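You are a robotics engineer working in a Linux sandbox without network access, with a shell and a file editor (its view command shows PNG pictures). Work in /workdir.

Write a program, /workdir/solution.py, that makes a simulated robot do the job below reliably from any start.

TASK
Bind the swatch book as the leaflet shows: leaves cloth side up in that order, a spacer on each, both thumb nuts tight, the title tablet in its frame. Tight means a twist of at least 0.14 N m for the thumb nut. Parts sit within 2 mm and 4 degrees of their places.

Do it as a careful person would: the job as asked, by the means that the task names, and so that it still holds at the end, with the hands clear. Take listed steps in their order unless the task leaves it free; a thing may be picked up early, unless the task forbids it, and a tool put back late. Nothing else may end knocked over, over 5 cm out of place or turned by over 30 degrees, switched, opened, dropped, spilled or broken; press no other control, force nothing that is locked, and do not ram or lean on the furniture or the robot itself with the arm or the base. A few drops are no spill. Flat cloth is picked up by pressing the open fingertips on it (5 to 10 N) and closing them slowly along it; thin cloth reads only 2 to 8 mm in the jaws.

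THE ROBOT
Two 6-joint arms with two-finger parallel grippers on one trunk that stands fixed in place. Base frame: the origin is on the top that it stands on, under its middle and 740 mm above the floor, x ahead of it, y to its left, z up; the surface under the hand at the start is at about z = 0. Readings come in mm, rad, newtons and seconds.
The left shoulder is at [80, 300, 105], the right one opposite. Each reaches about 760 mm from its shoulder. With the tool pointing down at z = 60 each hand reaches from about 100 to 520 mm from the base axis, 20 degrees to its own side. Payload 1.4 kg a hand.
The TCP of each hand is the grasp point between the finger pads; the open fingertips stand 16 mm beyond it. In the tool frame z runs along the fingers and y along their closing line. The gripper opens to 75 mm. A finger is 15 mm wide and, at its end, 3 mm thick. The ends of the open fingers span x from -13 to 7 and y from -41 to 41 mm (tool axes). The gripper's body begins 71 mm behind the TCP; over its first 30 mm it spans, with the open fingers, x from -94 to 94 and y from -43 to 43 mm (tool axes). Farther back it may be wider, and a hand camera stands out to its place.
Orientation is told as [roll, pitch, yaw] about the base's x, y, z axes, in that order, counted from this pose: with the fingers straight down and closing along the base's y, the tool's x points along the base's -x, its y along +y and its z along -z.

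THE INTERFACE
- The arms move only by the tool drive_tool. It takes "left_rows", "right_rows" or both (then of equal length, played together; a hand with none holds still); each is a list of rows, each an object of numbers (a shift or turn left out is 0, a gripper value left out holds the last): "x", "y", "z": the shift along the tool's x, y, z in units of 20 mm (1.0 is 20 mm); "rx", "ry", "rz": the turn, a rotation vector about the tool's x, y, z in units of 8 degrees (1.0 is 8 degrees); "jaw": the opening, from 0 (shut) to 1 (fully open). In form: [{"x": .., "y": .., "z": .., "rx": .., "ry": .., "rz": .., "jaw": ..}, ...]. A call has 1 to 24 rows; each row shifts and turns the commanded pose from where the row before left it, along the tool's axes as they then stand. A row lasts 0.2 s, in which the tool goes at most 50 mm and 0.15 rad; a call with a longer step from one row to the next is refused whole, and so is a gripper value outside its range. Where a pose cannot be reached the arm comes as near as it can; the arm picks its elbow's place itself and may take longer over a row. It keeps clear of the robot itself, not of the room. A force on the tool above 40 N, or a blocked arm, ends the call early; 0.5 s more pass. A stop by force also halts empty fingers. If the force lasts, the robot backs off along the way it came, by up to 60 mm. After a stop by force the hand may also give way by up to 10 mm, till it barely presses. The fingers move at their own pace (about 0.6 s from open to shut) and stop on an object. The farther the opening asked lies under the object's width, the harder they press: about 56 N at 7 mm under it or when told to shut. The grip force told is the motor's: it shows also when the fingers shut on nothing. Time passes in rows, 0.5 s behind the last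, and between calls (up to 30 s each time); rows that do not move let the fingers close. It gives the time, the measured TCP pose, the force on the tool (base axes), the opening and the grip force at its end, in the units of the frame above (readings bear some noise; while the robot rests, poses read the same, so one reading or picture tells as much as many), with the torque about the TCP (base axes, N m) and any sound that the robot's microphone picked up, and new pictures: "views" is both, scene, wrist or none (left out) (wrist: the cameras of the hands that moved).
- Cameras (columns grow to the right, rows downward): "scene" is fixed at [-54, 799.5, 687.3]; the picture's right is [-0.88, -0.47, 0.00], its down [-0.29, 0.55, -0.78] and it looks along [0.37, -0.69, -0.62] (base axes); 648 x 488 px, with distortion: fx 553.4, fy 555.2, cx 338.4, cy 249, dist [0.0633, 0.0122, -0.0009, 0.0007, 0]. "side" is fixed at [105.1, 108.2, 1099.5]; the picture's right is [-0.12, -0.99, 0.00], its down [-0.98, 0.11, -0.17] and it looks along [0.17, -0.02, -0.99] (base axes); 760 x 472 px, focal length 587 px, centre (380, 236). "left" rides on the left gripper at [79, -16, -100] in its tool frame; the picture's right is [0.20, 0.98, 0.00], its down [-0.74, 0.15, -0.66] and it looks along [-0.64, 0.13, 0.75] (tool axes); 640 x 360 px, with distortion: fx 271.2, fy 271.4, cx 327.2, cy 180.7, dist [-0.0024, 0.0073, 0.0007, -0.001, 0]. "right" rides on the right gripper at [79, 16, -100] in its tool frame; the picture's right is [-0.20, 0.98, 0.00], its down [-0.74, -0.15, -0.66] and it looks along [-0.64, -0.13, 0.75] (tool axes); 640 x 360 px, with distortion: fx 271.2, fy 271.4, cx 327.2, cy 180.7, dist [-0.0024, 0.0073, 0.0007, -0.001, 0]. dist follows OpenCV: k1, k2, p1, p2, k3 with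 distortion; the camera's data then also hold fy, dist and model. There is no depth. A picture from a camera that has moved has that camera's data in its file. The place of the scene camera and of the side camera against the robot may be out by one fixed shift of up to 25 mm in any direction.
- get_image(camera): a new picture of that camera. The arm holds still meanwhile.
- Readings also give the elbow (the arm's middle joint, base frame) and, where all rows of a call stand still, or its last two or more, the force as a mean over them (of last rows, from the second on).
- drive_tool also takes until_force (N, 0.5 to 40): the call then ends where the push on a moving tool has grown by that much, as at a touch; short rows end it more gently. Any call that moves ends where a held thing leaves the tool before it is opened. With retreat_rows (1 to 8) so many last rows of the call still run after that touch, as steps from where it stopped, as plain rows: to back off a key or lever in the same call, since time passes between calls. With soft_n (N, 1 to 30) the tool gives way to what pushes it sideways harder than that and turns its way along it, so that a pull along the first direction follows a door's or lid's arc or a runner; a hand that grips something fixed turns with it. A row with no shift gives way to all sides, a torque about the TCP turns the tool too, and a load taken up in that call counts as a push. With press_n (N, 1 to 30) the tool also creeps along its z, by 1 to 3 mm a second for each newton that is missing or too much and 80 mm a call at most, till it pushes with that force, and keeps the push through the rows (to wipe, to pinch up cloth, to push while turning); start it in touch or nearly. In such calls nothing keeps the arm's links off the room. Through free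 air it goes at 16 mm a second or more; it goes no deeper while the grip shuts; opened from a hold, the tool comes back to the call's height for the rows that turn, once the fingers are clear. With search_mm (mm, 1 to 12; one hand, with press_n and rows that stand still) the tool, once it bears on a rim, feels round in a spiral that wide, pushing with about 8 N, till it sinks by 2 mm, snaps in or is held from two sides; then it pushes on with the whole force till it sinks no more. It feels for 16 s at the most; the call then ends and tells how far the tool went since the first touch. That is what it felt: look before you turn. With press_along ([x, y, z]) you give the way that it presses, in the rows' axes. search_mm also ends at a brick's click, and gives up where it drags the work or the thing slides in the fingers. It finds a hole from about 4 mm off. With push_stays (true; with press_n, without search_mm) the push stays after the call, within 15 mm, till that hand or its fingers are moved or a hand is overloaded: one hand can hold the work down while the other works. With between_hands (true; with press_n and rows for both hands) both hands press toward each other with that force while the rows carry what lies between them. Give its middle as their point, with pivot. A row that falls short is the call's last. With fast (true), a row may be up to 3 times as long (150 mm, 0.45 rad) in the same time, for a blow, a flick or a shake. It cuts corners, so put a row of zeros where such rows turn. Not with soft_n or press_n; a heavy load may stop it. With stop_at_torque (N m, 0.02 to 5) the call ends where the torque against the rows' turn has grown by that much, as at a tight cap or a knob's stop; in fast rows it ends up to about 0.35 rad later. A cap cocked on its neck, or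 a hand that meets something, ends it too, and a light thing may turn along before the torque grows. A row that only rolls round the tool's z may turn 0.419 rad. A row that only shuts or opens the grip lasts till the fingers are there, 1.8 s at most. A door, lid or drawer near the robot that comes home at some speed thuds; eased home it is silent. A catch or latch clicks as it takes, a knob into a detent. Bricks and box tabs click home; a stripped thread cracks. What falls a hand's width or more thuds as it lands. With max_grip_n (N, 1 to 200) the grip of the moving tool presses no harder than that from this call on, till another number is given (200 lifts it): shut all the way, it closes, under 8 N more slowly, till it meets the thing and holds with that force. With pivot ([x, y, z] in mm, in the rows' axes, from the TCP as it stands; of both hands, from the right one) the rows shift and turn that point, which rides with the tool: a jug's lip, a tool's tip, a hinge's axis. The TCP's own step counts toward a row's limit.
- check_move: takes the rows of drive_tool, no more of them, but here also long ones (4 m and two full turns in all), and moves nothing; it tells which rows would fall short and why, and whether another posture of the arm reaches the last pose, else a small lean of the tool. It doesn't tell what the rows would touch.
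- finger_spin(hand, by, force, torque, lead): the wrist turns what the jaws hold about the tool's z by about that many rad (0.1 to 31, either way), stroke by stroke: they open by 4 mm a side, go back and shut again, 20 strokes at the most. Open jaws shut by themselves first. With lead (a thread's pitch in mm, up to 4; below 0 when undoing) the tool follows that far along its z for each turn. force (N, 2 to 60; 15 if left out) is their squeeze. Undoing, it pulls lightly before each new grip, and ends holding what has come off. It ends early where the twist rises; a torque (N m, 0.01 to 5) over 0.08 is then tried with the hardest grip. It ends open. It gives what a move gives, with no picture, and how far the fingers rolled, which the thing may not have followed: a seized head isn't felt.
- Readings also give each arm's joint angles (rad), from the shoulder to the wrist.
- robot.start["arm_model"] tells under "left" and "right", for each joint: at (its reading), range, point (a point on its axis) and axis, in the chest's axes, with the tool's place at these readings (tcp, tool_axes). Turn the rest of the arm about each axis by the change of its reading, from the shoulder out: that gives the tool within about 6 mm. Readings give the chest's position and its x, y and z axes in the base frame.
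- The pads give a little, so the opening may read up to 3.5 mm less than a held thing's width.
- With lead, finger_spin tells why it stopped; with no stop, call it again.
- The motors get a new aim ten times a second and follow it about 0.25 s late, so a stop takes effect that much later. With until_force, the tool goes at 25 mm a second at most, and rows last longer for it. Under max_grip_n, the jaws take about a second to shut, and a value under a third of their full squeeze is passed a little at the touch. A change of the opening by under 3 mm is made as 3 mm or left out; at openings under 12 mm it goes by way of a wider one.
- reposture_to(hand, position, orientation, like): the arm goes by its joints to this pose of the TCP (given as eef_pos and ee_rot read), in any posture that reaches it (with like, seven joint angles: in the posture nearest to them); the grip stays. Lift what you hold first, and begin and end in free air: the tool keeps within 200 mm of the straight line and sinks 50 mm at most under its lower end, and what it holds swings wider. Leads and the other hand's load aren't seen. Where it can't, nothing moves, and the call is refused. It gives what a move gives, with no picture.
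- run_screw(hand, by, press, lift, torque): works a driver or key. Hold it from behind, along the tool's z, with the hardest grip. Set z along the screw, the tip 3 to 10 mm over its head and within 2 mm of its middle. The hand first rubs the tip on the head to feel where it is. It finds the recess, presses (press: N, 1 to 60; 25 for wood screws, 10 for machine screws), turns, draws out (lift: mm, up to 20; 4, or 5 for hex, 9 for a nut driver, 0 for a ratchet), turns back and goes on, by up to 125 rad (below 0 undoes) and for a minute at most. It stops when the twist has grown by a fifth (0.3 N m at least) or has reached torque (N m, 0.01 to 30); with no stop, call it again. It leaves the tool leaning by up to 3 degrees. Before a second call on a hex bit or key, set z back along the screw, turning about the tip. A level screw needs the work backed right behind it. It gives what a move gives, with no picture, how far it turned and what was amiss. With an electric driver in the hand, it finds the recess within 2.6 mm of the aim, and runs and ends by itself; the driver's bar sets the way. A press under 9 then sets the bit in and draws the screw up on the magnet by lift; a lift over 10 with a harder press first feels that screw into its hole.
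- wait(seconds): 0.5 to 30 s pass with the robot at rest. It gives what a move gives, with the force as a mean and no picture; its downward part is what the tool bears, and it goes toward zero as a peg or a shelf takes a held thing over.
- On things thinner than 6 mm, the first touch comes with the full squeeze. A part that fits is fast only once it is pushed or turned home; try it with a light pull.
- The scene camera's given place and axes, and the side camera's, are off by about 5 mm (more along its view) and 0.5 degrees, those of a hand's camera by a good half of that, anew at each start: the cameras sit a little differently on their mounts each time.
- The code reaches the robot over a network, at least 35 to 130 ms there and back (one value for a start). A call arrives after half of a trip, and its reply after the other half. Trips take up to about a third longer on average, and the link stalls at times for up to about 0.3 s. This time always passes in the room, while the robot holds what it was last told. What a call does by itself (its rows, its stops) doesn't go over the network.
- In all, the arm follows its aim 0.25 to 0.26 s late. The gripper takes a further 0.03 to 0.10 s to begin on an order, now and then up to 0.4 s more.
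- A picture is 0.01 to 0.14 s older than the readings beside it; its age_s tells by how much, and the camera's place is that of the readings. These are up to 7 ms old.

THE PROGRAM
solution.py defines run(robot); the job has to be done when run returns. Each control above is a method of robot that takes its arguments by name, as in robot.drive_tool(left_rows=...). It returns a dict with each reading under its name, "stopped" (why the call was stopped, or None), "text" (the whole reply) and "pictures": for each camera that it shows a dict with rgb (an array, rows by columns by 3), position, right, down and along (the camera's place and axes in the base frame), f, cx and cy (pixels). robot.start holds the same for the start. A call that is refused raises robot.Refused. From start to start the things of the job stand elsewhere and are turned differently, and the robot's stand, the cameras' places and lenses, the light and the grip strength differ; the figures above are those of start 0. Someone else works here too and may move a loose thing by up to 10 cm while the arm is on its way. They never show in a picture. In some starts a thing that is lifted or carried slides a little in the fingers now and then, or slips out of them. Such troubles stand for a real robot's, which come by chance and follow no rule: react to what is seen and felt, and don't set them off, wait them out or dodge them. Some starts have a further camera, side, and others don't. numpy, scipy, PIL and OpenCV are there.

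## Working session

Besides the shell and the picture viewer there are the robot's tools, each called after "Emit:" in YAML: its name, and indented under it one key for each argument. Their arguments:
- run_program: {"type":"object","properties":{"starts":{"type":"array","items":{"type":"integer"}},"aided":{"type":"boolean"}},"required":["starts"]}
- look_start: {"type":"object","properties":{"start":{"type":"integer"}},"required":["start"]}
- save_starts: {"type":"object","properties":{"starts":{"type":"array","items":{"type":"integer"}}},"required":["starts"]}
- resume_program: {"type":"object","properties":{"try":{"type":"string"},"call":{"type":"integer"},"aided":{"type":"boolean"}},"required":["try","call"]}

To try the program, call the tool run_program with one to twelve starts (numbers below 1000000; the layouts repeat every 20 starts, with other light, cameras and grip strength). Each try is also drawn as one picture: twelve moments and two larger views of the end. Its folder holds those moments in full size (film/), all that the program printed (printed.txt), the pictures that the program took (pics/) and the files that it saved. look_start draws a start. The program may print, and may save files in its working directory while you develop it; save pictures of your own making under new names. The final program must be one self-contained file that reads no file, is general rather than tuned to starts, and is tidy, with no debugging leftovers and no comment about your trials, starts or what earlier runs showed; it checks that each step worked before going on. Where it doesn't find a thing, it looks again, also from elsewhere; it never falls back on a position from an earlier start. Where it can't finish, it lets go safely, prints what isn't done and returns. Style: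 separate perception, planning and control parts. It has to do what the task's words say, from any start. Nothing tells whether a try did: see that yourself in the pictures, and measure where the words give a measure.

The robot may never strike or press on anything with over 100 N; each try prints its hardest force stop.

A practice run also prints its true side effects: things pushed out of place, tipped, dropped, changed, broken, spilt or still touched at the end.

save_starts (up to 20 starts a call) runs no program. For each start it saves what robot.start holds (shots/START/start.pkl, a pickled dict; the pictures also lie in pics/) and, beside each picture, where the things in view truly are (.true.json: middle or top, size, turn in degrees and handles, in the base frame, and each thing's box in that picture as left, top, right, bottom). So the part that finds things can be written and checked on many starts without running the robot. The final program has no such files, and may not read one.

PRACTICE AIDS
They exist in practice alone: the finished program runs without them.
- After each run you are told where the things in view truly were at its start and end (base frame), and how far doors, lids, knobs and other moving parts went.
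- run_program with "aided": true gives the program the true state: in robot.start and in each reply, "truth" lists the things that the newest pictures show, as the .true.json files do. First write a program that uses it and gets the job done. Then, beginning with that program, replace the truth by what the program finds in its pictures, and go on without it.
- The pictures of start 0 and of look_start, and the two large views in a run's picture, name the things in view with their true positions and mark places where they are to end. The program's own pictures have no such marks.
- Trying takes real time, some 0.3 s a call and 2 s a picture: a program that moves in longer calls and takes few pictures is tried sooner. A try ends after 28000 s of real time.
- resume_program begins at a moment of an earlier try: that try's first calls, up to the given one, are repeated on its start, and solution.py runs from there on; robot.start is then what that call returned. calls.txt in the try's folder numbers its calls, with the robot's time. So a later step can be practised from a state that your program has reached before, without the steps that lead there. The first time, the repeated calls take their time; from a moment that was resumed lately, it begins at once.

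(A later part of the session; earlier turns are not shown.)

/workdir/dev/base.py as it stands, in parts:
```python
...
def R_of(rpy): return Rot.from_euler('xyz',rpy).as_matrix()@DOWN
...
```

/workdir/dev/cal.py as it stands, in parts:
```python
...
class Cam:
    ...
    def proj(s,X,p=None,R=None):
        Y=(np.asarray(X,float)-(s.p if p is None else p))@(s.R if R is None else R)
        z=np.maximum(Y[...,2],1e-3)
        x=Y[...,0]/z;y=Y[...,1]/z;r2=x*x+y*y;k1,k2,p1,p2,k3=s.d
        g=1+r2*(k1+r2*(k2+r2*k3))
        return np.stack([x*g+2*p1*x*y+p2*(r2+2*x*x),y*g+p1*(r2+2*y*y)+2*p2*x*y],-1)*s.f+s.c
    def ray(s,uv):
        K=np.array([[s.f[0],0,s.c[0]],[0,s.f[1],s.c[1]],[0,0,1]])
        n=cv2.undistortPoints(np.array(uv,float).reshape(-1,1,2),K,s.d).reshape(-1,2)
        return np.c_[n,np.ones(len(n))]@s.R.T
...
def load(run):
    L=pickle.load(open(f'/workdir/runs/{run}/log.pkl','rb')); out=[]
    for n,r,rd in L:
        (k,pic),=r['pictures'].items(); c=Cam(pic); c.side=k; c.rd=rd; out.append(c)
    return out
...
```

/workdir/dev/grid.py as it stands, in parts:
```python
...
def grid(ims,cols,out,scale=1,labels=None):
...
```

```bash
cd /workdir && cat dev/fit0.py && cat dev/kin0.py && cat dev/grid.py && cat tab.py
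```

```text
from cal import *
from scipy.ndimage import gaussian_filter1d, map_coordinates
LUM=np.array([1,1,1])/3; RB=np.array([1.,0,-1.])*1.5; BL=np.array([0,0,1.])
def plate(cx,cy,lx,ly,z0,z1,w,sides='0123',name=''):
    out=[]
    for i,(a,b) in enumerate(rect(cx,cy,lx,ly,z1)):
        if str(i) in sides: out.append(dict(a=a,b=b,h=z1-z0,w=w,name=name+str(i)))
    return out
def samples(c,edges,sp=6):
    X=[];T=[];W=[];N=[]
    for e in edges:
        if 'r' in e:
            th=np.arange(12)*np.pi/6; o=np.c_[np.cos(th),np.sin(th),0*th]
            X.append(e['c']+e['r']*o);T.append(np.cross([0,0,1],o));W.append(np.tile(e['w'],(12,1)));N+=[e['name']]*12;continue
        a,b=e['a'],e['b'];L=np.linalg.norm(b-a);t=(b-a)/L;o=np.cross(t,[0,0,1])
        s=np.arange(2,L-2,0.5);P=a+s[:,None]*t
        if (c.p-a)@o>0: P=P-[0,0,e['h']]
        ok=((P-c.p)@c.R)[:,2]>25;P=P[ok]
        if len(P)<2: continue
        uv=c.proj(P);d=np.r_[0,np.cumsum(np.linalg.norm(np.diff(uv,axis=0),axis=1))]
        i=np.unique(np.floor(d/sp),return_index=True)[1];P=P[i]
        X.append(P);T.append(np.tile(t,(len(P),1)));W.append(np.tile(e['w'],(len(P),1)));N+=[e['name']]*len(P)
    X,T,W,N=np.vstack(X),np.vstack(T),np.vstack(W),np.array(N)
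    uv=c.proj(X);Y=(X-c.p)@c.R
    ok=(uv[:,0]>4)&(uv[:,0]<635)&(uv[:,1]>4)&(uv[:,1]<355)&(Y[:,2]>25)&(np.linalg.norm(Y,axis=1)<420)&(np.abs(Y[:,:2]/Y[:,2:]).max(1)<1.3)
    X,T,W,N,uv=X[ok],T[ok],W[ok],N[ok],uv[ok]
    ok=MASK[c.side][uv[:,1].astype(int),uv[:,0].astype(int)]==0
    X,T,W,N,uv=X[ok],T[ok],W[ok],N[ok],uv[ok]
    t=c.proj(X+0.1*T)-uv;t/=np.linalg.norm(t,axis=1)[:,None]
    n=np.c_[-t[:,1],t[:,0]]
    o=c.proj(X+0.1*np.cross(T,[0,0,1]))-uv
    n*=np.sign((n*o).sum(1))[:,None]
    return X,uv,t,n,W,N
MASK={}
for k,poly in dict(left=[(248,120),(256,126),(254,160),(228,312),(330,310),(345,292),(385,295),(383,240),(396,147),(408,152),(432,192),(500,262),(535,330),(505,360),(130,360),(90,260),(160,200),(215,168)],right=[(247,141),(256,150),(270,210),(272,280),(315,284),(328,312),(428,305),(398,150),(396,114),(406,116),(440,160),(500,190),(562,248),(520,360),(140,360),(110,325),(150,255),(215,188)]).items():
    m=np.zeros((360,640),np.uint8);cv2.fillPoly(m,[np.array(poly)],1);MASK[k]=cv2.dilate(m,np.ones((7,7),np.uint8))
def profiles(c,uv,t,n,W,R,step=0.5):
    s=np.arange(-R,R+step/2,step)
    P=(uv[:,None,None]+s[None,:,None,None]*n[:,None,None]+np.array([-2,-1,0,1,2])[None,None,:,None]*t[:,None,None]).astype(np.float32)
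    v=cv2.remap(c.rgb.astype(np.float32),P[...,0].reshape(len(uv),-1),P[...,1].reshape(len(uv),-1),cv2.INTER_LINEAR,borderMode=cv2.BORDER_REPLICATE).reshape(len(uv),len(s),5,3).mean(2)
    g=gaussian_filter1d(v,0.7/step,axis=1,order=1)/step
    m=gaussian_filter1d(v,2/step,axis=1)+8
    return s,-((g/m)*W[:,None]).sum(2)
def moved(c,d): return c.p+d[:3],Rot.from_rotvec(d[3:]).as_matrix()@c.R
def jac(c,X,uv,n):
    J=[]
    for k in range(6):
        d=np.zeros(6);d[k]=1e-2 if k<3 else 1e-4
        J.append(((c.proj(X,*moved(c,d))-uv)*n).sum(1)/d[k])
    return np.array(J).T
rng=np.random.default_rng(0)
def coarse(c,edges,R,sig):
    X,uv,t,n,W,N=samples(c,edges,8);s,g=profiles(c,uv,t,n,W,R,1.);J=jac(c,X,uv,n)
    g=np.clip(g/0.08,0,1)
    mu=np.zeros(6);S=np.diag(sig**2)
    for it,sm in enumerate((3,3,2.5,2,2,1.5,1,1,0.7)):
        gs=gaussian_filter1d(g,sm,axis=1)
        D=rng.multivariate_normal(mu,S,3000)
        idx=np.clip(np.round(D@J.T+R).astype(int),0,len(s)-1)
        sc=gs[np.arange(len(X)),idx].sum(1)-0.5*((D/sig)**2).sum(1)*0.3
        b=D[np.argsort(-sc)[:60]];mu=b.mean(0);S=np.cov(b.T)*1.5
    c.p,c.R=moved(c,mu)
def match(c,edges,R):
    X,uv,t,n,W,N=samples(c,edges);s,g=profiles(c,uv,t,n,W,R)
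    i=np.clip((g*np.exp(-0.5*(s/R)**2)).argmax(1),1,len(s)-2);k=np.arange(len(i))
    a,b,d=g[k,i-1],g[k,i],g[k,i+1]
    off=s[i]+0.5*np.clip(0.5*(a-d)/np.minimum(a-2*b+d,-1e-6),-1,1)
    ok=(b>0.03)&(i>1)&(i<len(s)-2)
    return X[ok],uv[ok],n[ok],off[ok],N[ok],ok.mean()
def fine(c,edges,Rs=(5,3,3,2.5)):
    for R in Rs:
        X,uv,n,off,N,fr=match(c,edges,R);J=jac(c,X,uv,n);d=np.zeros(6)
        for sc in (2,1,.6,.5,.5):
            w=1/(1+((off-J@d)/sc)**2)
            H=J.T@(J*w[:,None])/0.25+np.diag(1/np.array([3,3,3,.02,.02,.02])**2)
            d=np.linalg.solve(H,J.T@(w*off)/0.25)
        c.p,c.R=moved(c,d)
    c.cov=np.linalg.inv(H);c.m=(X,uv,n,off-J@d,N)
    return len(X),fr,np.median(np.abs(off-J@d))
def model0():
    E=plate(370,90,330,900,0,6,RB,name='board')+plate(330,88,56,194,6,10,-LUM,name='back')+plate(455,170,22,64,14,19,LUM,name='tab')+plate(412,-125,194,56,14,18,-LUM,name='front')
    for y in (485,395,305,-215,-305): E+=plate(365,y,100,54,14,17,LUM,'023',name='leaf')
    for y in (470,360,250,-180,-290): E+=plate(255,y,54,76,14,17,-RB,name='sp')
    return E
def segs_of(E): return [(e['a'],e['b']) for e in E if 'a' in e]
if __name__=='__main__':
    C=load('003_start0')[3:-1]+load('004_start0');E=model0()
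    for i,c in enumerate(C):
        try:
            if c.side=='left': c.R=c.R@Rot.from_rotvec([-0.035,-0.02,0]).as_matrix()
            coarse(c,E,25,np.array([5,5,5,.03,.03,.03]));coarse(c,E,10,np.array([3,3,3,.015,.015,.015]));r=fine(c,E)
        except Exception as e: print(i,e);c.cov=np.eye(6)*100;continue
        print(i,c.side,np.round(r,2),'dp',np.round(c.p-c.p0,1),'dr',np.round(np.degrees(Rot.from_matrix(c.R@c.R0.T).as_rotvec()),2),'sd',np.round(np.sqrt(np.diag(c.cov))[:3],2))
    pickle.dump(C,open('C0.pkl','wb'))
from fit0 import *
from base import R_of
from scipy.optimize import least_squares
AM=pickle.load(open('/workdir/shots/0/start.pkl','rb'))['arm_model']
def fk(side,q,AM=AM):
    m=AM[side];R=np.eye(3);t=np.zeros(3);ax=[];pt=[]
    for j in (0,1,3,4,5,6):
        a=np.array(m['axis'][j]);a=a/np.linalg.norm(a);p=np.array(m['point'][j])+[0,0,105]
        ax.append(R@a);pt.append(R@p+t)
        Q=Rot.from_rotvec(a*(q[j]-m['at'][j])).as_matrix()
        t=t+R@(p-Q@p);R=R@Q
    return R@(np.array(m['tcp'])+[0,0,105])+t,R@np.array(m['tool_axes']).T,np.array(ax),np.array(pt)
if __name__=='__main__':
    C=pickle.load(open('C0.pkl','rb'))
    for i,c in enumerate(C):
        s=c.side;q=c.rd[s+'_joint angles'];p,R,_,_=fk(s,q)
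        pr=np.array(c.rd[s+'_eef_pos']);Rr=R_of(c.rd[s+'_ee_rot'])
        if i%4==0: print(i,s,np.round(p-pr,1),np.round(np.degrees(Rot.from_matrix(R@Rr.T).as_rotvec()),2),'cam in tool',np.round(Rr.T@(c.p0-pr),2),np.round((Rr.T@c.R0).T.ravel(),3))
import sys,cv2,numpy as np
def grid(ims,cols,out,scale=1,labels=None):
    ims=[cv2.resize(i,None,fx=scale,fy=scale,interpolation=cv2.INTER_CUBIC if scale>1 else cv2.INTER_AREA) if scale!=1 else i.copy() for i in ims]
    h=max(i.shape[0] for i in ims);w=max(i.shape[1] for i in ims)
    rows=(len(ims)+cols-1)//cols
    g=np.zeros((rows*h,cols*w,3),np.uint8)
    for k,i in enumerate(ims):
        if i.ndim==2: i=cv2.cvtColor(i,cv2.COLOR_GRAY2BGR)
        if labels: cv2.putText(i,str(labels[k]),(5,18),0,0.55,(0,255,255),1)
        g[k//cols*h:k//cols*h+i.shape[0],k%cols*w:k%cols*w+i.shape[1]]=i
    cv2.imwrite(out,g)
if __name__=='__main__':
    out,cols,scale=sys.argv[1],int(sys.argv[2]),float(sys.argv[3])
    fs=sys.argv[4:]
    grid([cv2.imread(f) for f in fs],cols,out,scale,[f.split('/')[-1][:-4] for f in fs])
import json,pickle,glob,numpy as np
for i in range(20):
    th={}
    for f in glob.glob(f'shots/{i}/pics/*.true.json'):
        for t in json.load(open(f))['things']:
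            th[(t['name'],tuple(t['centre']))]=t
    s=pickle.load(open(f'shots/{i}/start.pkl','rb'))
    print('== start',i, 'scene',s['pictures']['scene']['position'],s['pictures']['scene']['rgb'].shape,round(s['pictures']['scene']['f']),'side',s['pictures']['side']['position'] if 'side' in s['pictures'] else None, s['pictures']['side']['rgb'].shape, s['pictures']['left']['f'], s['pictures']['left']['rgb'].shape)
    print('  '+'; '.join(f"{k[0].replace(' swatch leaf','').replace('card ','')} {int(k[1][0])},{int(k[1][1])},{int(k[1][2])} y{int(t['yaw'])}" for k,t in sorted(th.items())))
```

View /workdir/start0/pics/000_scene.png

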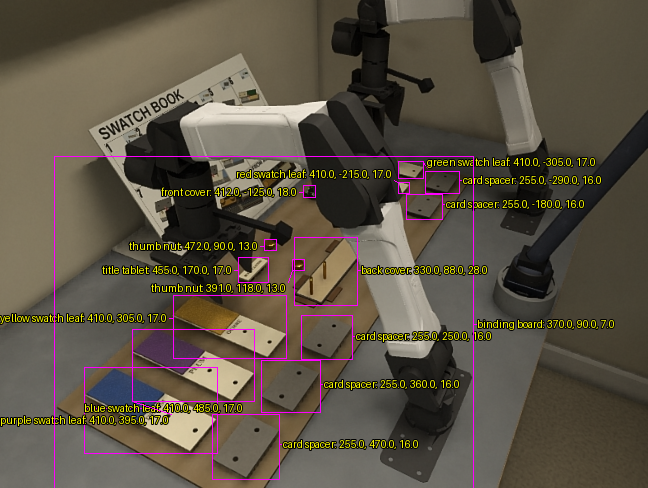

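```bash
cd /workdir && cat dev/ba.py && python dev/grid.py v/a.png 2 1 start0/pics/000_left.png start0/pics/000_right.png start0/pics/000_side.png && ls runs/003_start0/pics runs/004_start0/pics
```

```text
from kin0 import *
C=pickle.load(open('C0.pkl','rb'))
G=dict(h1=14,h2=62,hr=3.5,sh=24,shr=3.5,pdx=25.3,pdy0=3,pdy1=3,pdz=10,bz=8.6,bi=28.4,bo=40.4,by0=170,by1=130,by2=50,by3=10,be=197.4,bf=-21.4,bw=20,cl=92,pl0=2.,pl1=74,plw=14,plz=18.3,backz=10,p1=171,p2=123,pr=2.9,px=330,frz=18)
def model(g,c=None):
    E=plate(370,90,330,900,0,6,RB,name='board')+plate(330,88,56,194,6,g['backz'],-LUM,name='back')+plate(455,170,22,64,14,19,LUM,name='tab')+plate(412,-125,194,56,14,g['frz'],-LUM,name='front')
    for y in (485,395,305,-215,-305):
        E+=plate(360,y,90,54,14,17,LUM,'023',name='leaf')
        E+=[dict(c=np.array([315+g[k],y,17]),r=g['hr'],w=-LUM,name='lh') for k in('h1','h2')]
        E+=[dict(a=np.array([315+g['cl'],y-25,17]),b=np.array([315+g['cl'],y+25,17]),h=0,w=BL,name='cloth')]
    for y in (470,360,250,-180,-290):
        E+=plate(255,y,54,76,14,17,-RB,name='sp')
        E+=[dict(c=np.array([255,y+k*g['sh'],17]),r=g['shr'],w=-LUM,name='sh') for k in(1,-1)]
    y0=185-g['pdy0'];y1=-9+g['pdy1']
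    E+=plate(330,(y0+y1)/2,2*g['pdx'],y0-y1,g['pdz'],g['pdz'],LUM,name='pd')
    for sg in (1,-1):
        for a,b in(('by0','by1'),('by2','by3')):
            E+=plate(330+sg*(g['bi']+g['bo'])/2,(g[a]+g[b])/2,g['bo']-g['bi'],g[a]-g[b],6,g['bz'],-LUM,'012' if sg>0 else '023',name='blk')
    E+=plate(330,g['be']-6,2*g['bw'],12,6,g['bz'],-LUM,'123',name='blk')+plate(330,g['bf']+6,2*g['bw'],12,6,g['bz'],-LUM,'013',name='blk')
    E+=plate(315+(g['pl0']+g['pl1'])/2,-125,g['pl1']-g['pl0'],2*g['plw'],g['frz'],g['plz'],np.array([1,0,0.]),name='brass')
    return E
def post_samples(c,g):
    X=[];T=[];O=[]
    for y in (g['p1'],g['p2']):
        b=np.array([g['px'],y,0]);d=b-c.p;d[2]=0;L=np.linalg.norm(d);d/=L;o=np.cross(d,[0,0,1]);sn=g['pr']/L
        for sg in(1,-1):
            oo=sg*o*np.sqrt(1-sn*sn)-d*sn
            for z in np.arange(14,44,3.): X.append(b+oo*g['pr']+[0,0,z]);O.append(oo)
    return np.array(X),np.array(O)
# sample descriptors -> points as a function of geometry
def describe(c,E):
    D=[]
    for k,e in enumerate(E):
        if 'r' in e: D+=[(k,th,0) for th in np.arange(12)*np.pi/6];continue
        if e['name'][:4]=='back': continue
        a,b=e['a'],e['b'];L=np.linalg.norm(b-a);t=(b-a)/L;o=np.cross(t,[0,0,1]);s=np.arange(2,L-2,0.5);low=(c.p-a)@o>0
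        P=a+s[:,None]*t;ok=((P-c.p)@c.R)[:,2]>25;s=s[ok]
        if len(s)<2: continue
        uv=c.proj(P[ok]);d=np.r_[0,np.cumsum(np.linalg.norm(np.diff(uv,axis=0),axis=1))]
        D+=[(k,x/L,low) for x in s[np.unique(np.floor(d/6),return_index=True)[1]]]
    return np.array(D,float)
def points(c,g,D):
    E=model(g);X=np.zeros((len(D),3));T=X.copy();W=X.copy();N=np.empty(len(D),object)
    for k in np.unique(D[:,0]):
        e=E[int(k)];m=D[:,0]==k;s=D[m,1];W[m]=e['w'];N[m]=e['name']
        if 'r' in e: o=np.c_[np.cos(s),np.sin(s),0*s];X[m]=e['c']+e['r']*o;T[m]=np.cross([0,0,1],o)
        else: X[m]=e['a']+s[:,None]*(e['b']-e['a'])-D[m,2:3]*[0,0,e['h']];T[m]=(e['b']-e['a'])/np.linalg.norm(e['b']-e['a'])
    O=np.cross(T,[0,0,1]);Xp,Op=post_samples(c,g)
    return np.vstack([X,Xp]),np.vstack([T,np.tile([0,0,1],(len(Xp),1))]),np.vstack([O,Op]),np.vstack([W,np.tile(-BL,(len(Xp),1))]),np.r_[N,['post']*len(Xp)]
def obs(c,g,R):
    D=describe(c,model(g));X,T,O,W,N=points(c,g,D);uv=c.proj(X);Y=(X-c.p)@c.R
    ok=(uv[:,0]>4)&(uv[:,0]<635)&(uv[:,1]>4)&(uv[:,1]<355)&(Y[:,2]>25)&(np.linalg.norm(Y,axis=1)<330)&(np.abs(Y[:,:2]/Y[:,2:]).max(1)<1.3)
    ok[ok]=MASK[c.side][uv[ok,1].astype(int),uv[ok,0].astype(int)]==0
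    I=np.nonzero(ok)[0];X,T,O,W,N,uv=X[I],T[I],O[I],W[I],N[I],uv[I]
    t=c.proj(X+0.1*T)-uv;t/=np.linalg.norm(t,axis=1)[:,None];n=np.c_[-t[:,1],t[:,0]];n*=np.sign((n*(c.proj(X+0.1*O)-uv)).sum(1))[:,None]
    t[(N=='lh')|(N=='sh')]*=0.3
    s,gr=profiles(c,uv,t,n,W,R)
    i=np.clip((gr*np.exp(-0.5*(s/R)**2)).argmax(1),1,len(s)-2);k=np.arange(len(i));a,b,d=gr[k,i-1],gr[k,i],gr[k,i+1]
    off=s[i]+0.5*np.clip(0.5*(a-d)/np.minimum(a-2*b+d,-1e-6),-1,1);ok=(b>0.03)&(i>1)&(i<len(s)-2)
    return D,I[ok],X[ok],uv[ok],n[ok],off[ok],N[ok]
def kinfit(C,good):
    out={}
    for side in('left','right'):
        cs=[C[i] for i in good if C[i].side==side]
        def pred(x,c):
            q=np.array(c.rd[side+'_joint angles']);p0,R0,_,_=fk(side,q);q[[0,1,3,4,5,6]]+=x[:6];p1,R1,_,_=fk(side,q)
            dR=R1@R0.T
            return p1+dR@(c.p0-p0)+dR@c.R0@x[6:9]+x[12:15],dR@c.R0@Rot.from_rotvec(x[9:12]).as_matrix()
        def res(x):
            r=[]
            for c in cs:
                p,R=pred(x,c);r+=[p-c.p,Rot.from_matrix(R@c.R.T).as_rotvec()*150]
            return np.r_[np.concatenate(r),x[:6]/0.1,x[6:9]/3,x[9:12]/0.01,x[12:]/3]
        x=least_squares(res,np.zeros(15),loss='cauchy').x
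        print(side,'dq deg',np.round(np.degrees(x[:6]),2),'cam',np.round(x[6:9],1),np.round(np.degrees(x[9:12]),2),'base',np.round(x[12:],1))
        for i,c in enumerate(C):
            if c.side==side: out[i]=pred(x,c)
    return out
if __name__=='__main__':
    P=kinfit(C,[1,4,5,6,7,8,20,21,22,24,29,30,31,32,33,35,36,9,10,37,38,39,43,44])
    for i,c in enumerate(C):
        c.p,c.R=P[i];E=[e for e in model(G) if e['name'][:4]!='back'];coarse(c,E,12,np.array([2,2,2,.01,.01,.01]))
    keys=list(G)
    for R in (5,3,2.5,2.5):
        H=np.eye(len(keys))/2**2;b=np.zeros(len(keys));blocks=[]
        for c in C:
            for rep in range(2):
                D,I,X,uv,n,off,N=obs(c,G,R);J=jac(c,X,uv,n);d=np.zeros(6)
                for sc in (2,1,.5,.4):
                    w=1/(1+((off-J@d)/sc)**2)/0.16;A=J.T@(J*w[:,None])+np.diag(1/np.array([3,3,3,.02,.02,.02])**2);d=np.linalg.solve(A,J.T@(w*off))
                if rep==0: c.p,c.R=moved(c,d)
            K=np.array([((c.proj(points(c,{**G,k:G[k]+.01},D)[0][I])-uv)*n).sum(1)/.01 for k in keys]).T
            B=J.T@(K*w[:,None]);Ai=np.linalg.inv(A)
            H+=K.T@(K*w[:,None])-B.T@Ai@B;b+=K.T@(w*off)-B.T@d;blocks.append((Ai,B,d));c.cov=Ai;c.m=(X,uv,n,off-J@d,N)
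        dg=np.linalg.solve(H,b)
        for k,v in zip(keys,dg): G[k]+=v
        for c,(Ai,B,d) in zip(C,blocks): c.p,c.R=moved(c,d-Ai@B@dg)
    print({k:round(float(v),2) for k,v in G.items()})
    N=np.concatenate([c.m[4] for c in C]);r=np.concatenate([c.m[3] for c in C])
    print({k:(round(float(np.median(r[N==k])),2),round(float(np.median(abs(r[N==k]))),2)) for k in sorted(set(N))})
    P=kinfit(C,range(len(C)))
    for i,c in enumerate(C): print(i,c.side,len(c.m[0]),round(np.median(abs(c.m[3])),2),'dp',np.round(c.p-c.p0,1),'dr',np.round(np.degrees(Rot.from_matrix(c.R@c.R0.T).as_rotvec()),2),'res',np.round(c.p-P[i][0],1),np.round(np.degrees(Rot.from_matrix(c.R@P[i][1].T).as_rotvec()),2),'sd',np.round(np.sqrt(np.diag(c.cov))[:3].max(),2))
    pickle.dump((C,G),open('C1.pkl','wb'))
runs/003_start0/pics:
000_left.json
000_left.png
000_right.json
000_right.png
000_scene.json
000_scene.png
000_side.json
000_side.png
007_left.json
007_left.png
009_left.json
009_left.png
011_left.json
011_left.png
013_left.json
013_left.png
016_left.json
016_left.png
018_left.json
018_left.png
020_left.json
020_left.png
023_left.json
023_left.png
025_left.json
025_left.png
027_left.json
027_left.png
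030_left.json
030_left.png
032_left.json
032_left.png
035_right.json
035_right.png
037_right.json
037_right.png
039_right.json
039_right.png
040_side.json
040_side.png

runs/004_start0/pics:
000_left.json
000_left.png
000_right.json
000_right.png
000_scene.json
000_scene.png
000_side.json
000_side.png
003_left.json
003_left.png
005_left.json
005_left.png
008_left.json
008_left.png
010_left.json
010_left.png
012_left.json
012_left.png
014_left.json
014_left.png
016_left.json
016_left.png
018_left.json
018_left.png
021_left.json
021_left.png
023_left.json
023_left.png
025_left.json
025_left.png
027_left.json
027_left.png
030_left.json
030_left.png
032_left.json
032_left.png
034_left.json
034_left.png
037_left.json
037_left.png
039_left.json
039_left.png
041_left.json
041_left.png
043_left.json
043_left.png
046_left.json
046_left.png
048_left.json
048_left.png
050_left.json
050_left.png
053_left.json
053_left.png
055_left.json
055_left.png
057_left.json
057_left.png
061_right.json
061_right.png
063_right.json
063_right.png
065_right.json
065_right.png
068_right.json
068_right.png
070_right.json
070_right.png
072_right.json
072_right.png
075_right.json
075_right.png
077_right.json
077_right.png
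```

View /workdir/v/a.png

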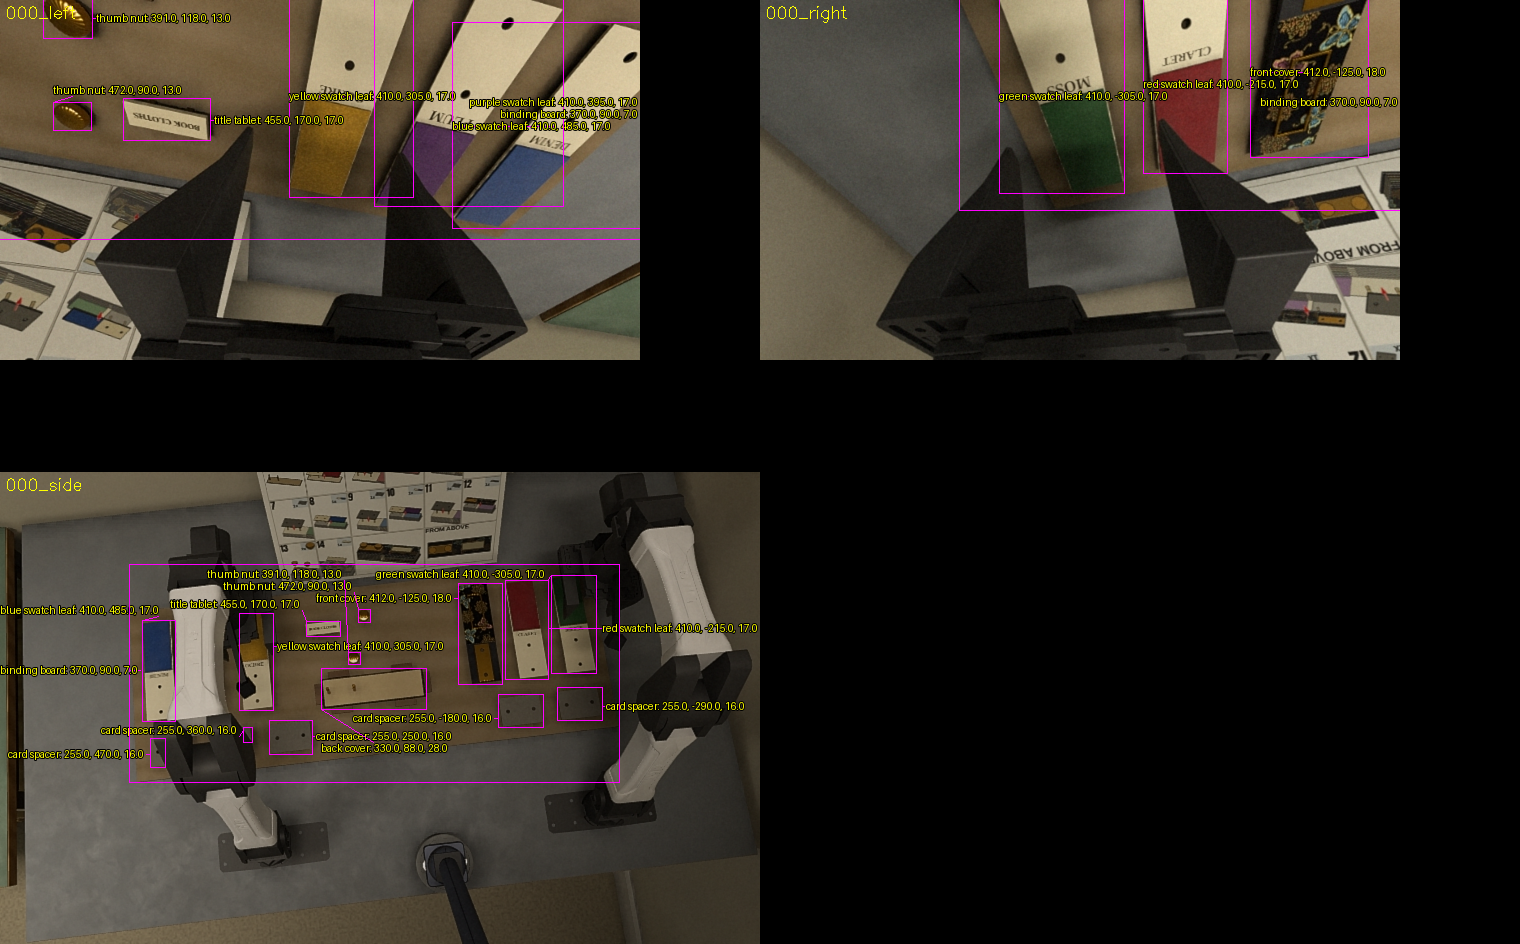

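```bash
cd /workdir && python dev/grid.py v/a.png 3 0.9 runs/004_start0/pics/0{03,05,08,10,12,14,16,18,21,23,25,27}_left.png && python dev/grid.py v/b.png 3 0.9 runs/004_start0/pics/0{30,32,34,37,39,41,43,46,48,50,53,55}_left.png
```

```text
(no output)
```

View /workdir/v/a.png

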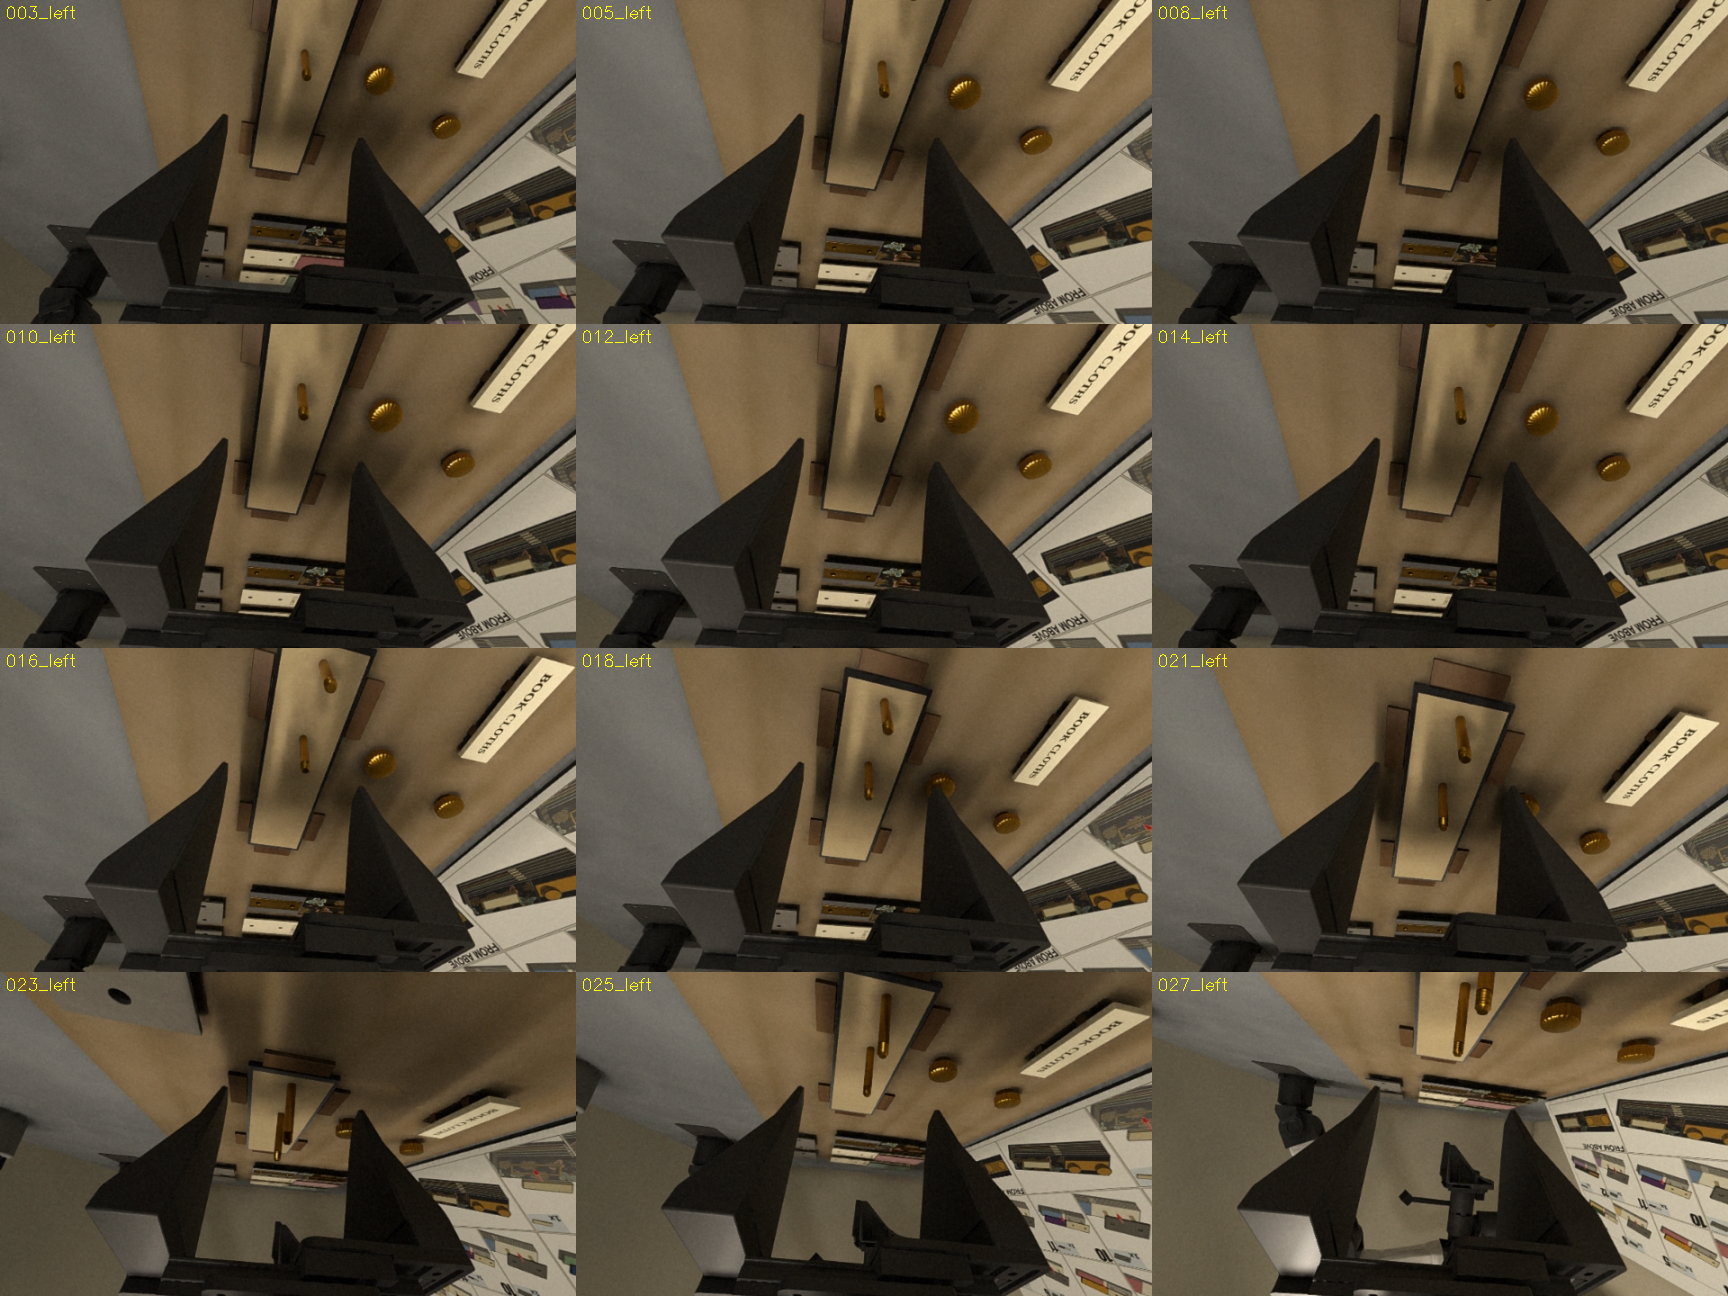

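View /workdir/v/b.png

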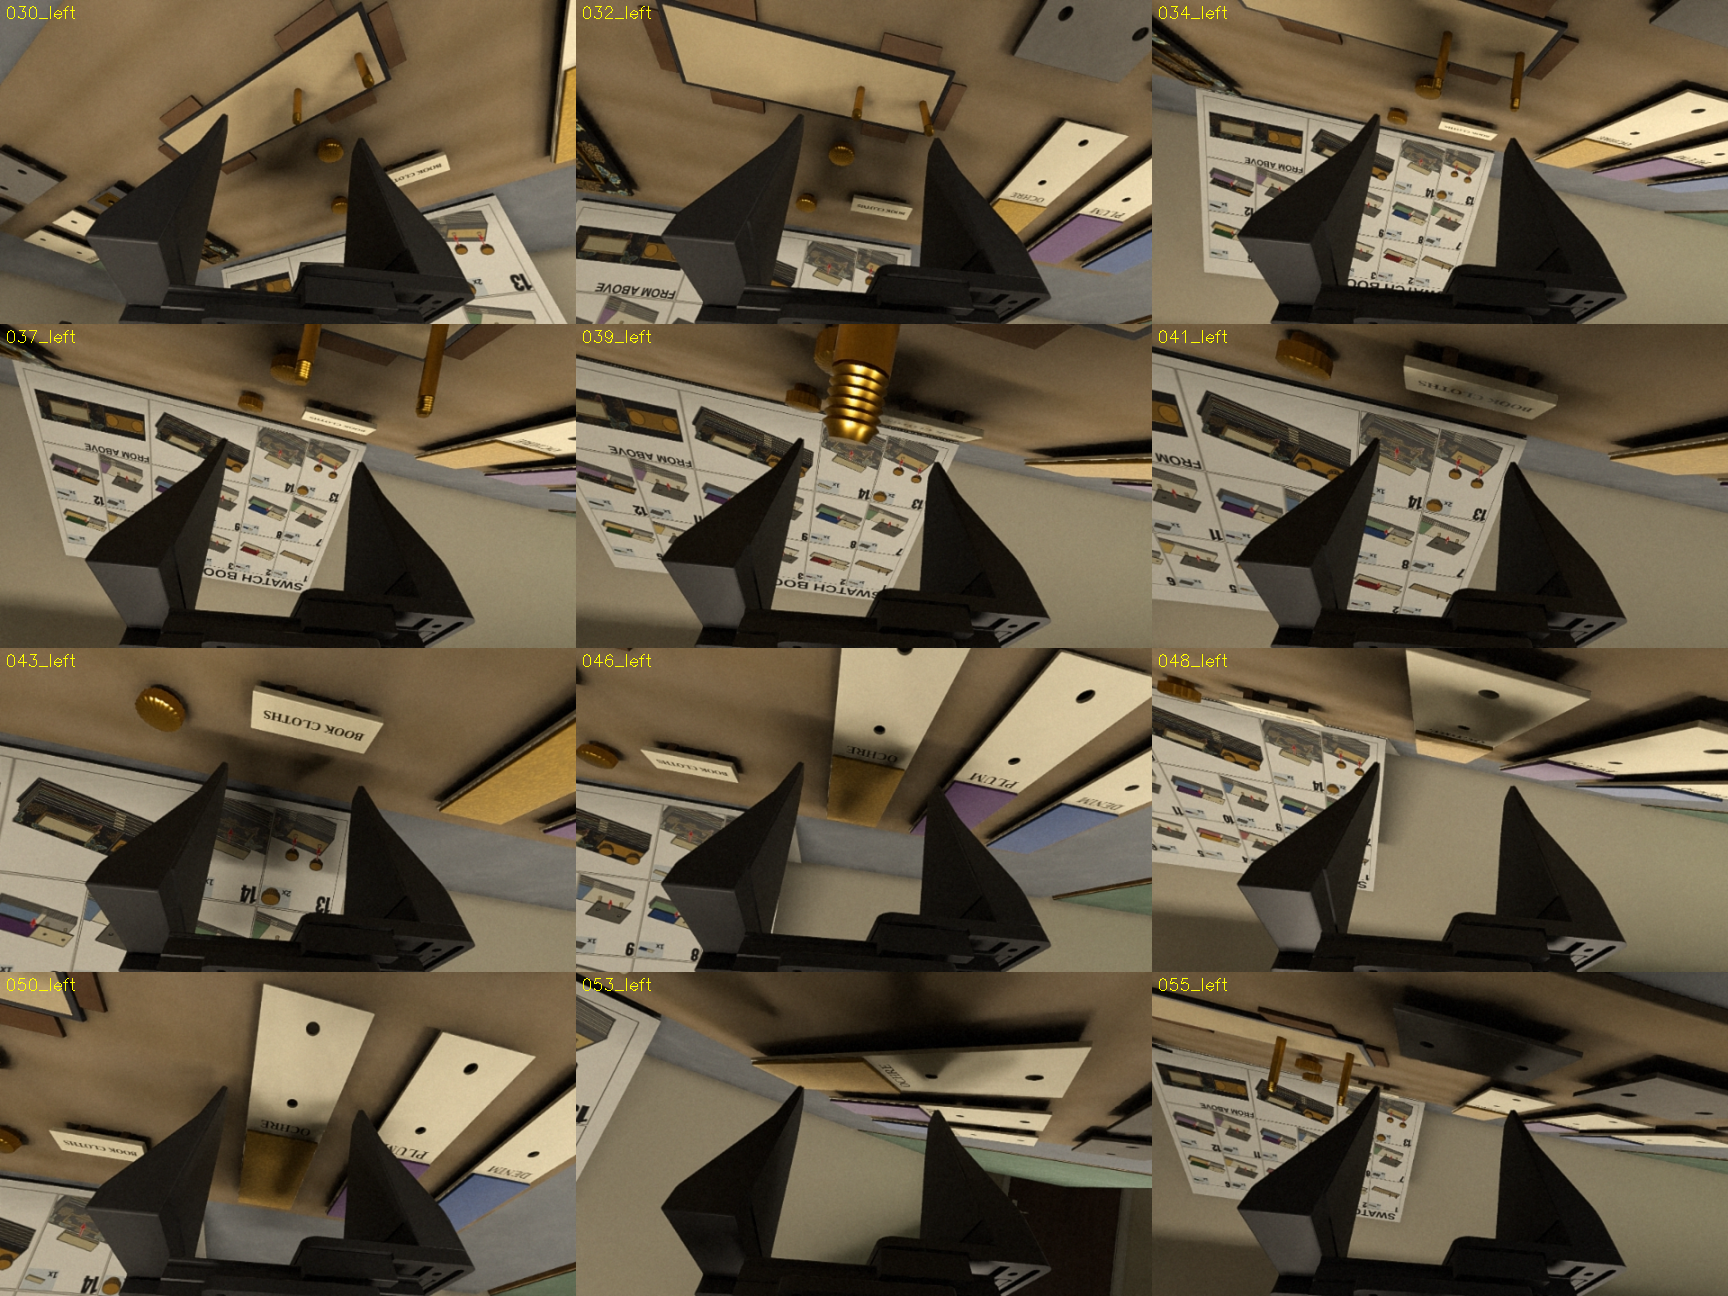

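```bash
cd /workdir/dev && cat > f1.py <<'E'
from cal import *
from base import R_of
C=load('006_start12')
def toolcam(c):
    s=c.side;p=np.array(c.rd[s+'_eef_pos']);R=R_of(c.rd[s+'_ee_rot'])
    c.p=R.T@(c.p0-p);c.R=R.T@c.R0;c.w=c.rd[s+'_gripper_width'];return c
a,b=toolcam(C[3]),toolcam(C[7]);print(a.w,b.w,a.p,a.R.T)
P=[('L tip inner',-1,(244,124),(306,135)),('L tip outer',-1,(239,122),(302,133)),('L knee',-1,(209,154),(286,167)),('L outer upper',-1,(86,239),(205,248)),('L inner upper',-1,(155,268),(274,278)),
('R tip inner',1,(394,150),(337,140)),('R tip outer',1,(399,151),(342,140)),('R far tip',1,(387,168),(332,156)),('R knee',1,(420,189),(356,178)),('R outer upper',1,(488,264),(412,263)),('R base',1,(524,331),(429,324)),('R slope',1,(377,296),(319,290))]
for n,s,u,v in P:
    A=np.zeros((3,3));B=np.zeros(3)
    for c,x in((a,u),(b,v)):
        d=c.ray([x])[0];d/=np.linalg.norm(d);M=np.eye(3)-np.outer(d,d);A+=M;B+=M@(c.p-[0,s*c.w/2,0])
    X=np.linalg.solve(A,B);print(n,np.round(X*[1,s,1],1),[np.round(c.proj(X+[0,s*c.w/2,0])-x,1) for c,x in((a,u),(b,v))])
ims=[]
for c in (C[3],C[5],C[7]):
    im=np.clip((c.rgb[100:,60:560,::-1]/255.)**0.5*330,0,255).astype(np.uint8);ims.append(im)
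D=load('006_start3')
for c in (D[2],D[4],D[6]):
    im=np.clip((c.rgb[100:,90:590,::-1]/255.)**0.5*330,0,255).astype(np.uint8);ims.append(im)
grid([ims[i] for i in (0,3,1,4,2,5)],2,'/workdir/v/a.png',1.8)
E
python f1.py
```

```text
75.0 15.0 [ 78.83665178 -16.24136731 -99.39542406] [[ 2.02023574e-01  9.79380640e-01  1.95026324e-04]
 [-7.37368481e-01  1.52233115e-01 -6.58113062e-01]
 [-6.44572881e-01  1.32810547e-01  7.52919093e-01]]
L tip inner [ 6.8  4.7 16.7] [array([-0.,  0.]), array([ 0., -0.])]
L tip outer [ 8.   6.9 15.8] [array([ 0. , -0.1]), array([-0. ,  0.1])]
L knee [  8.8  11.5 -12.8] [array([-0.1,  0.4]), array([ 0.1, -0.4])]
L outer upper [  8.   29.6 -54.5] [array([ 0.7, -2.2]), array([-0.4,  2.1])]
L inner upper [  8.9   9.2 -61.5] [array([ 0.3, -1.2]), array([-0.2,  1.1])]
R tip inner [ 8.  -4.3 15.1] [array([-0. ,  0.1]), array([ 0. , -0.1])]
R tip outer [ 8.8 -2.  14.3] [array([ 0.1, -0.4]), array([-0.1,  0.4])]
R far tip [-1.1 -5.1 12.6] [array([ 0.3, -1.3]), array([-0.3,  1.3])]
R knee [  6.2   3.8 -10.1] [array([ 0.1, -0.4]), array([-0.1,  0.4])]
R outer upper [  3.8  21.6 -46.1] [array([0.6, 4.1]), array([-0.3, -4.3])]
R base [  7.   19.7 -68.7] [array([0.2, 0.8]), array([-0.1, -0.9])]
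R slope [-47.4  -2.  -34.4] [array([ 0. , -0.1]), array([-0. ,  0.1])]
```

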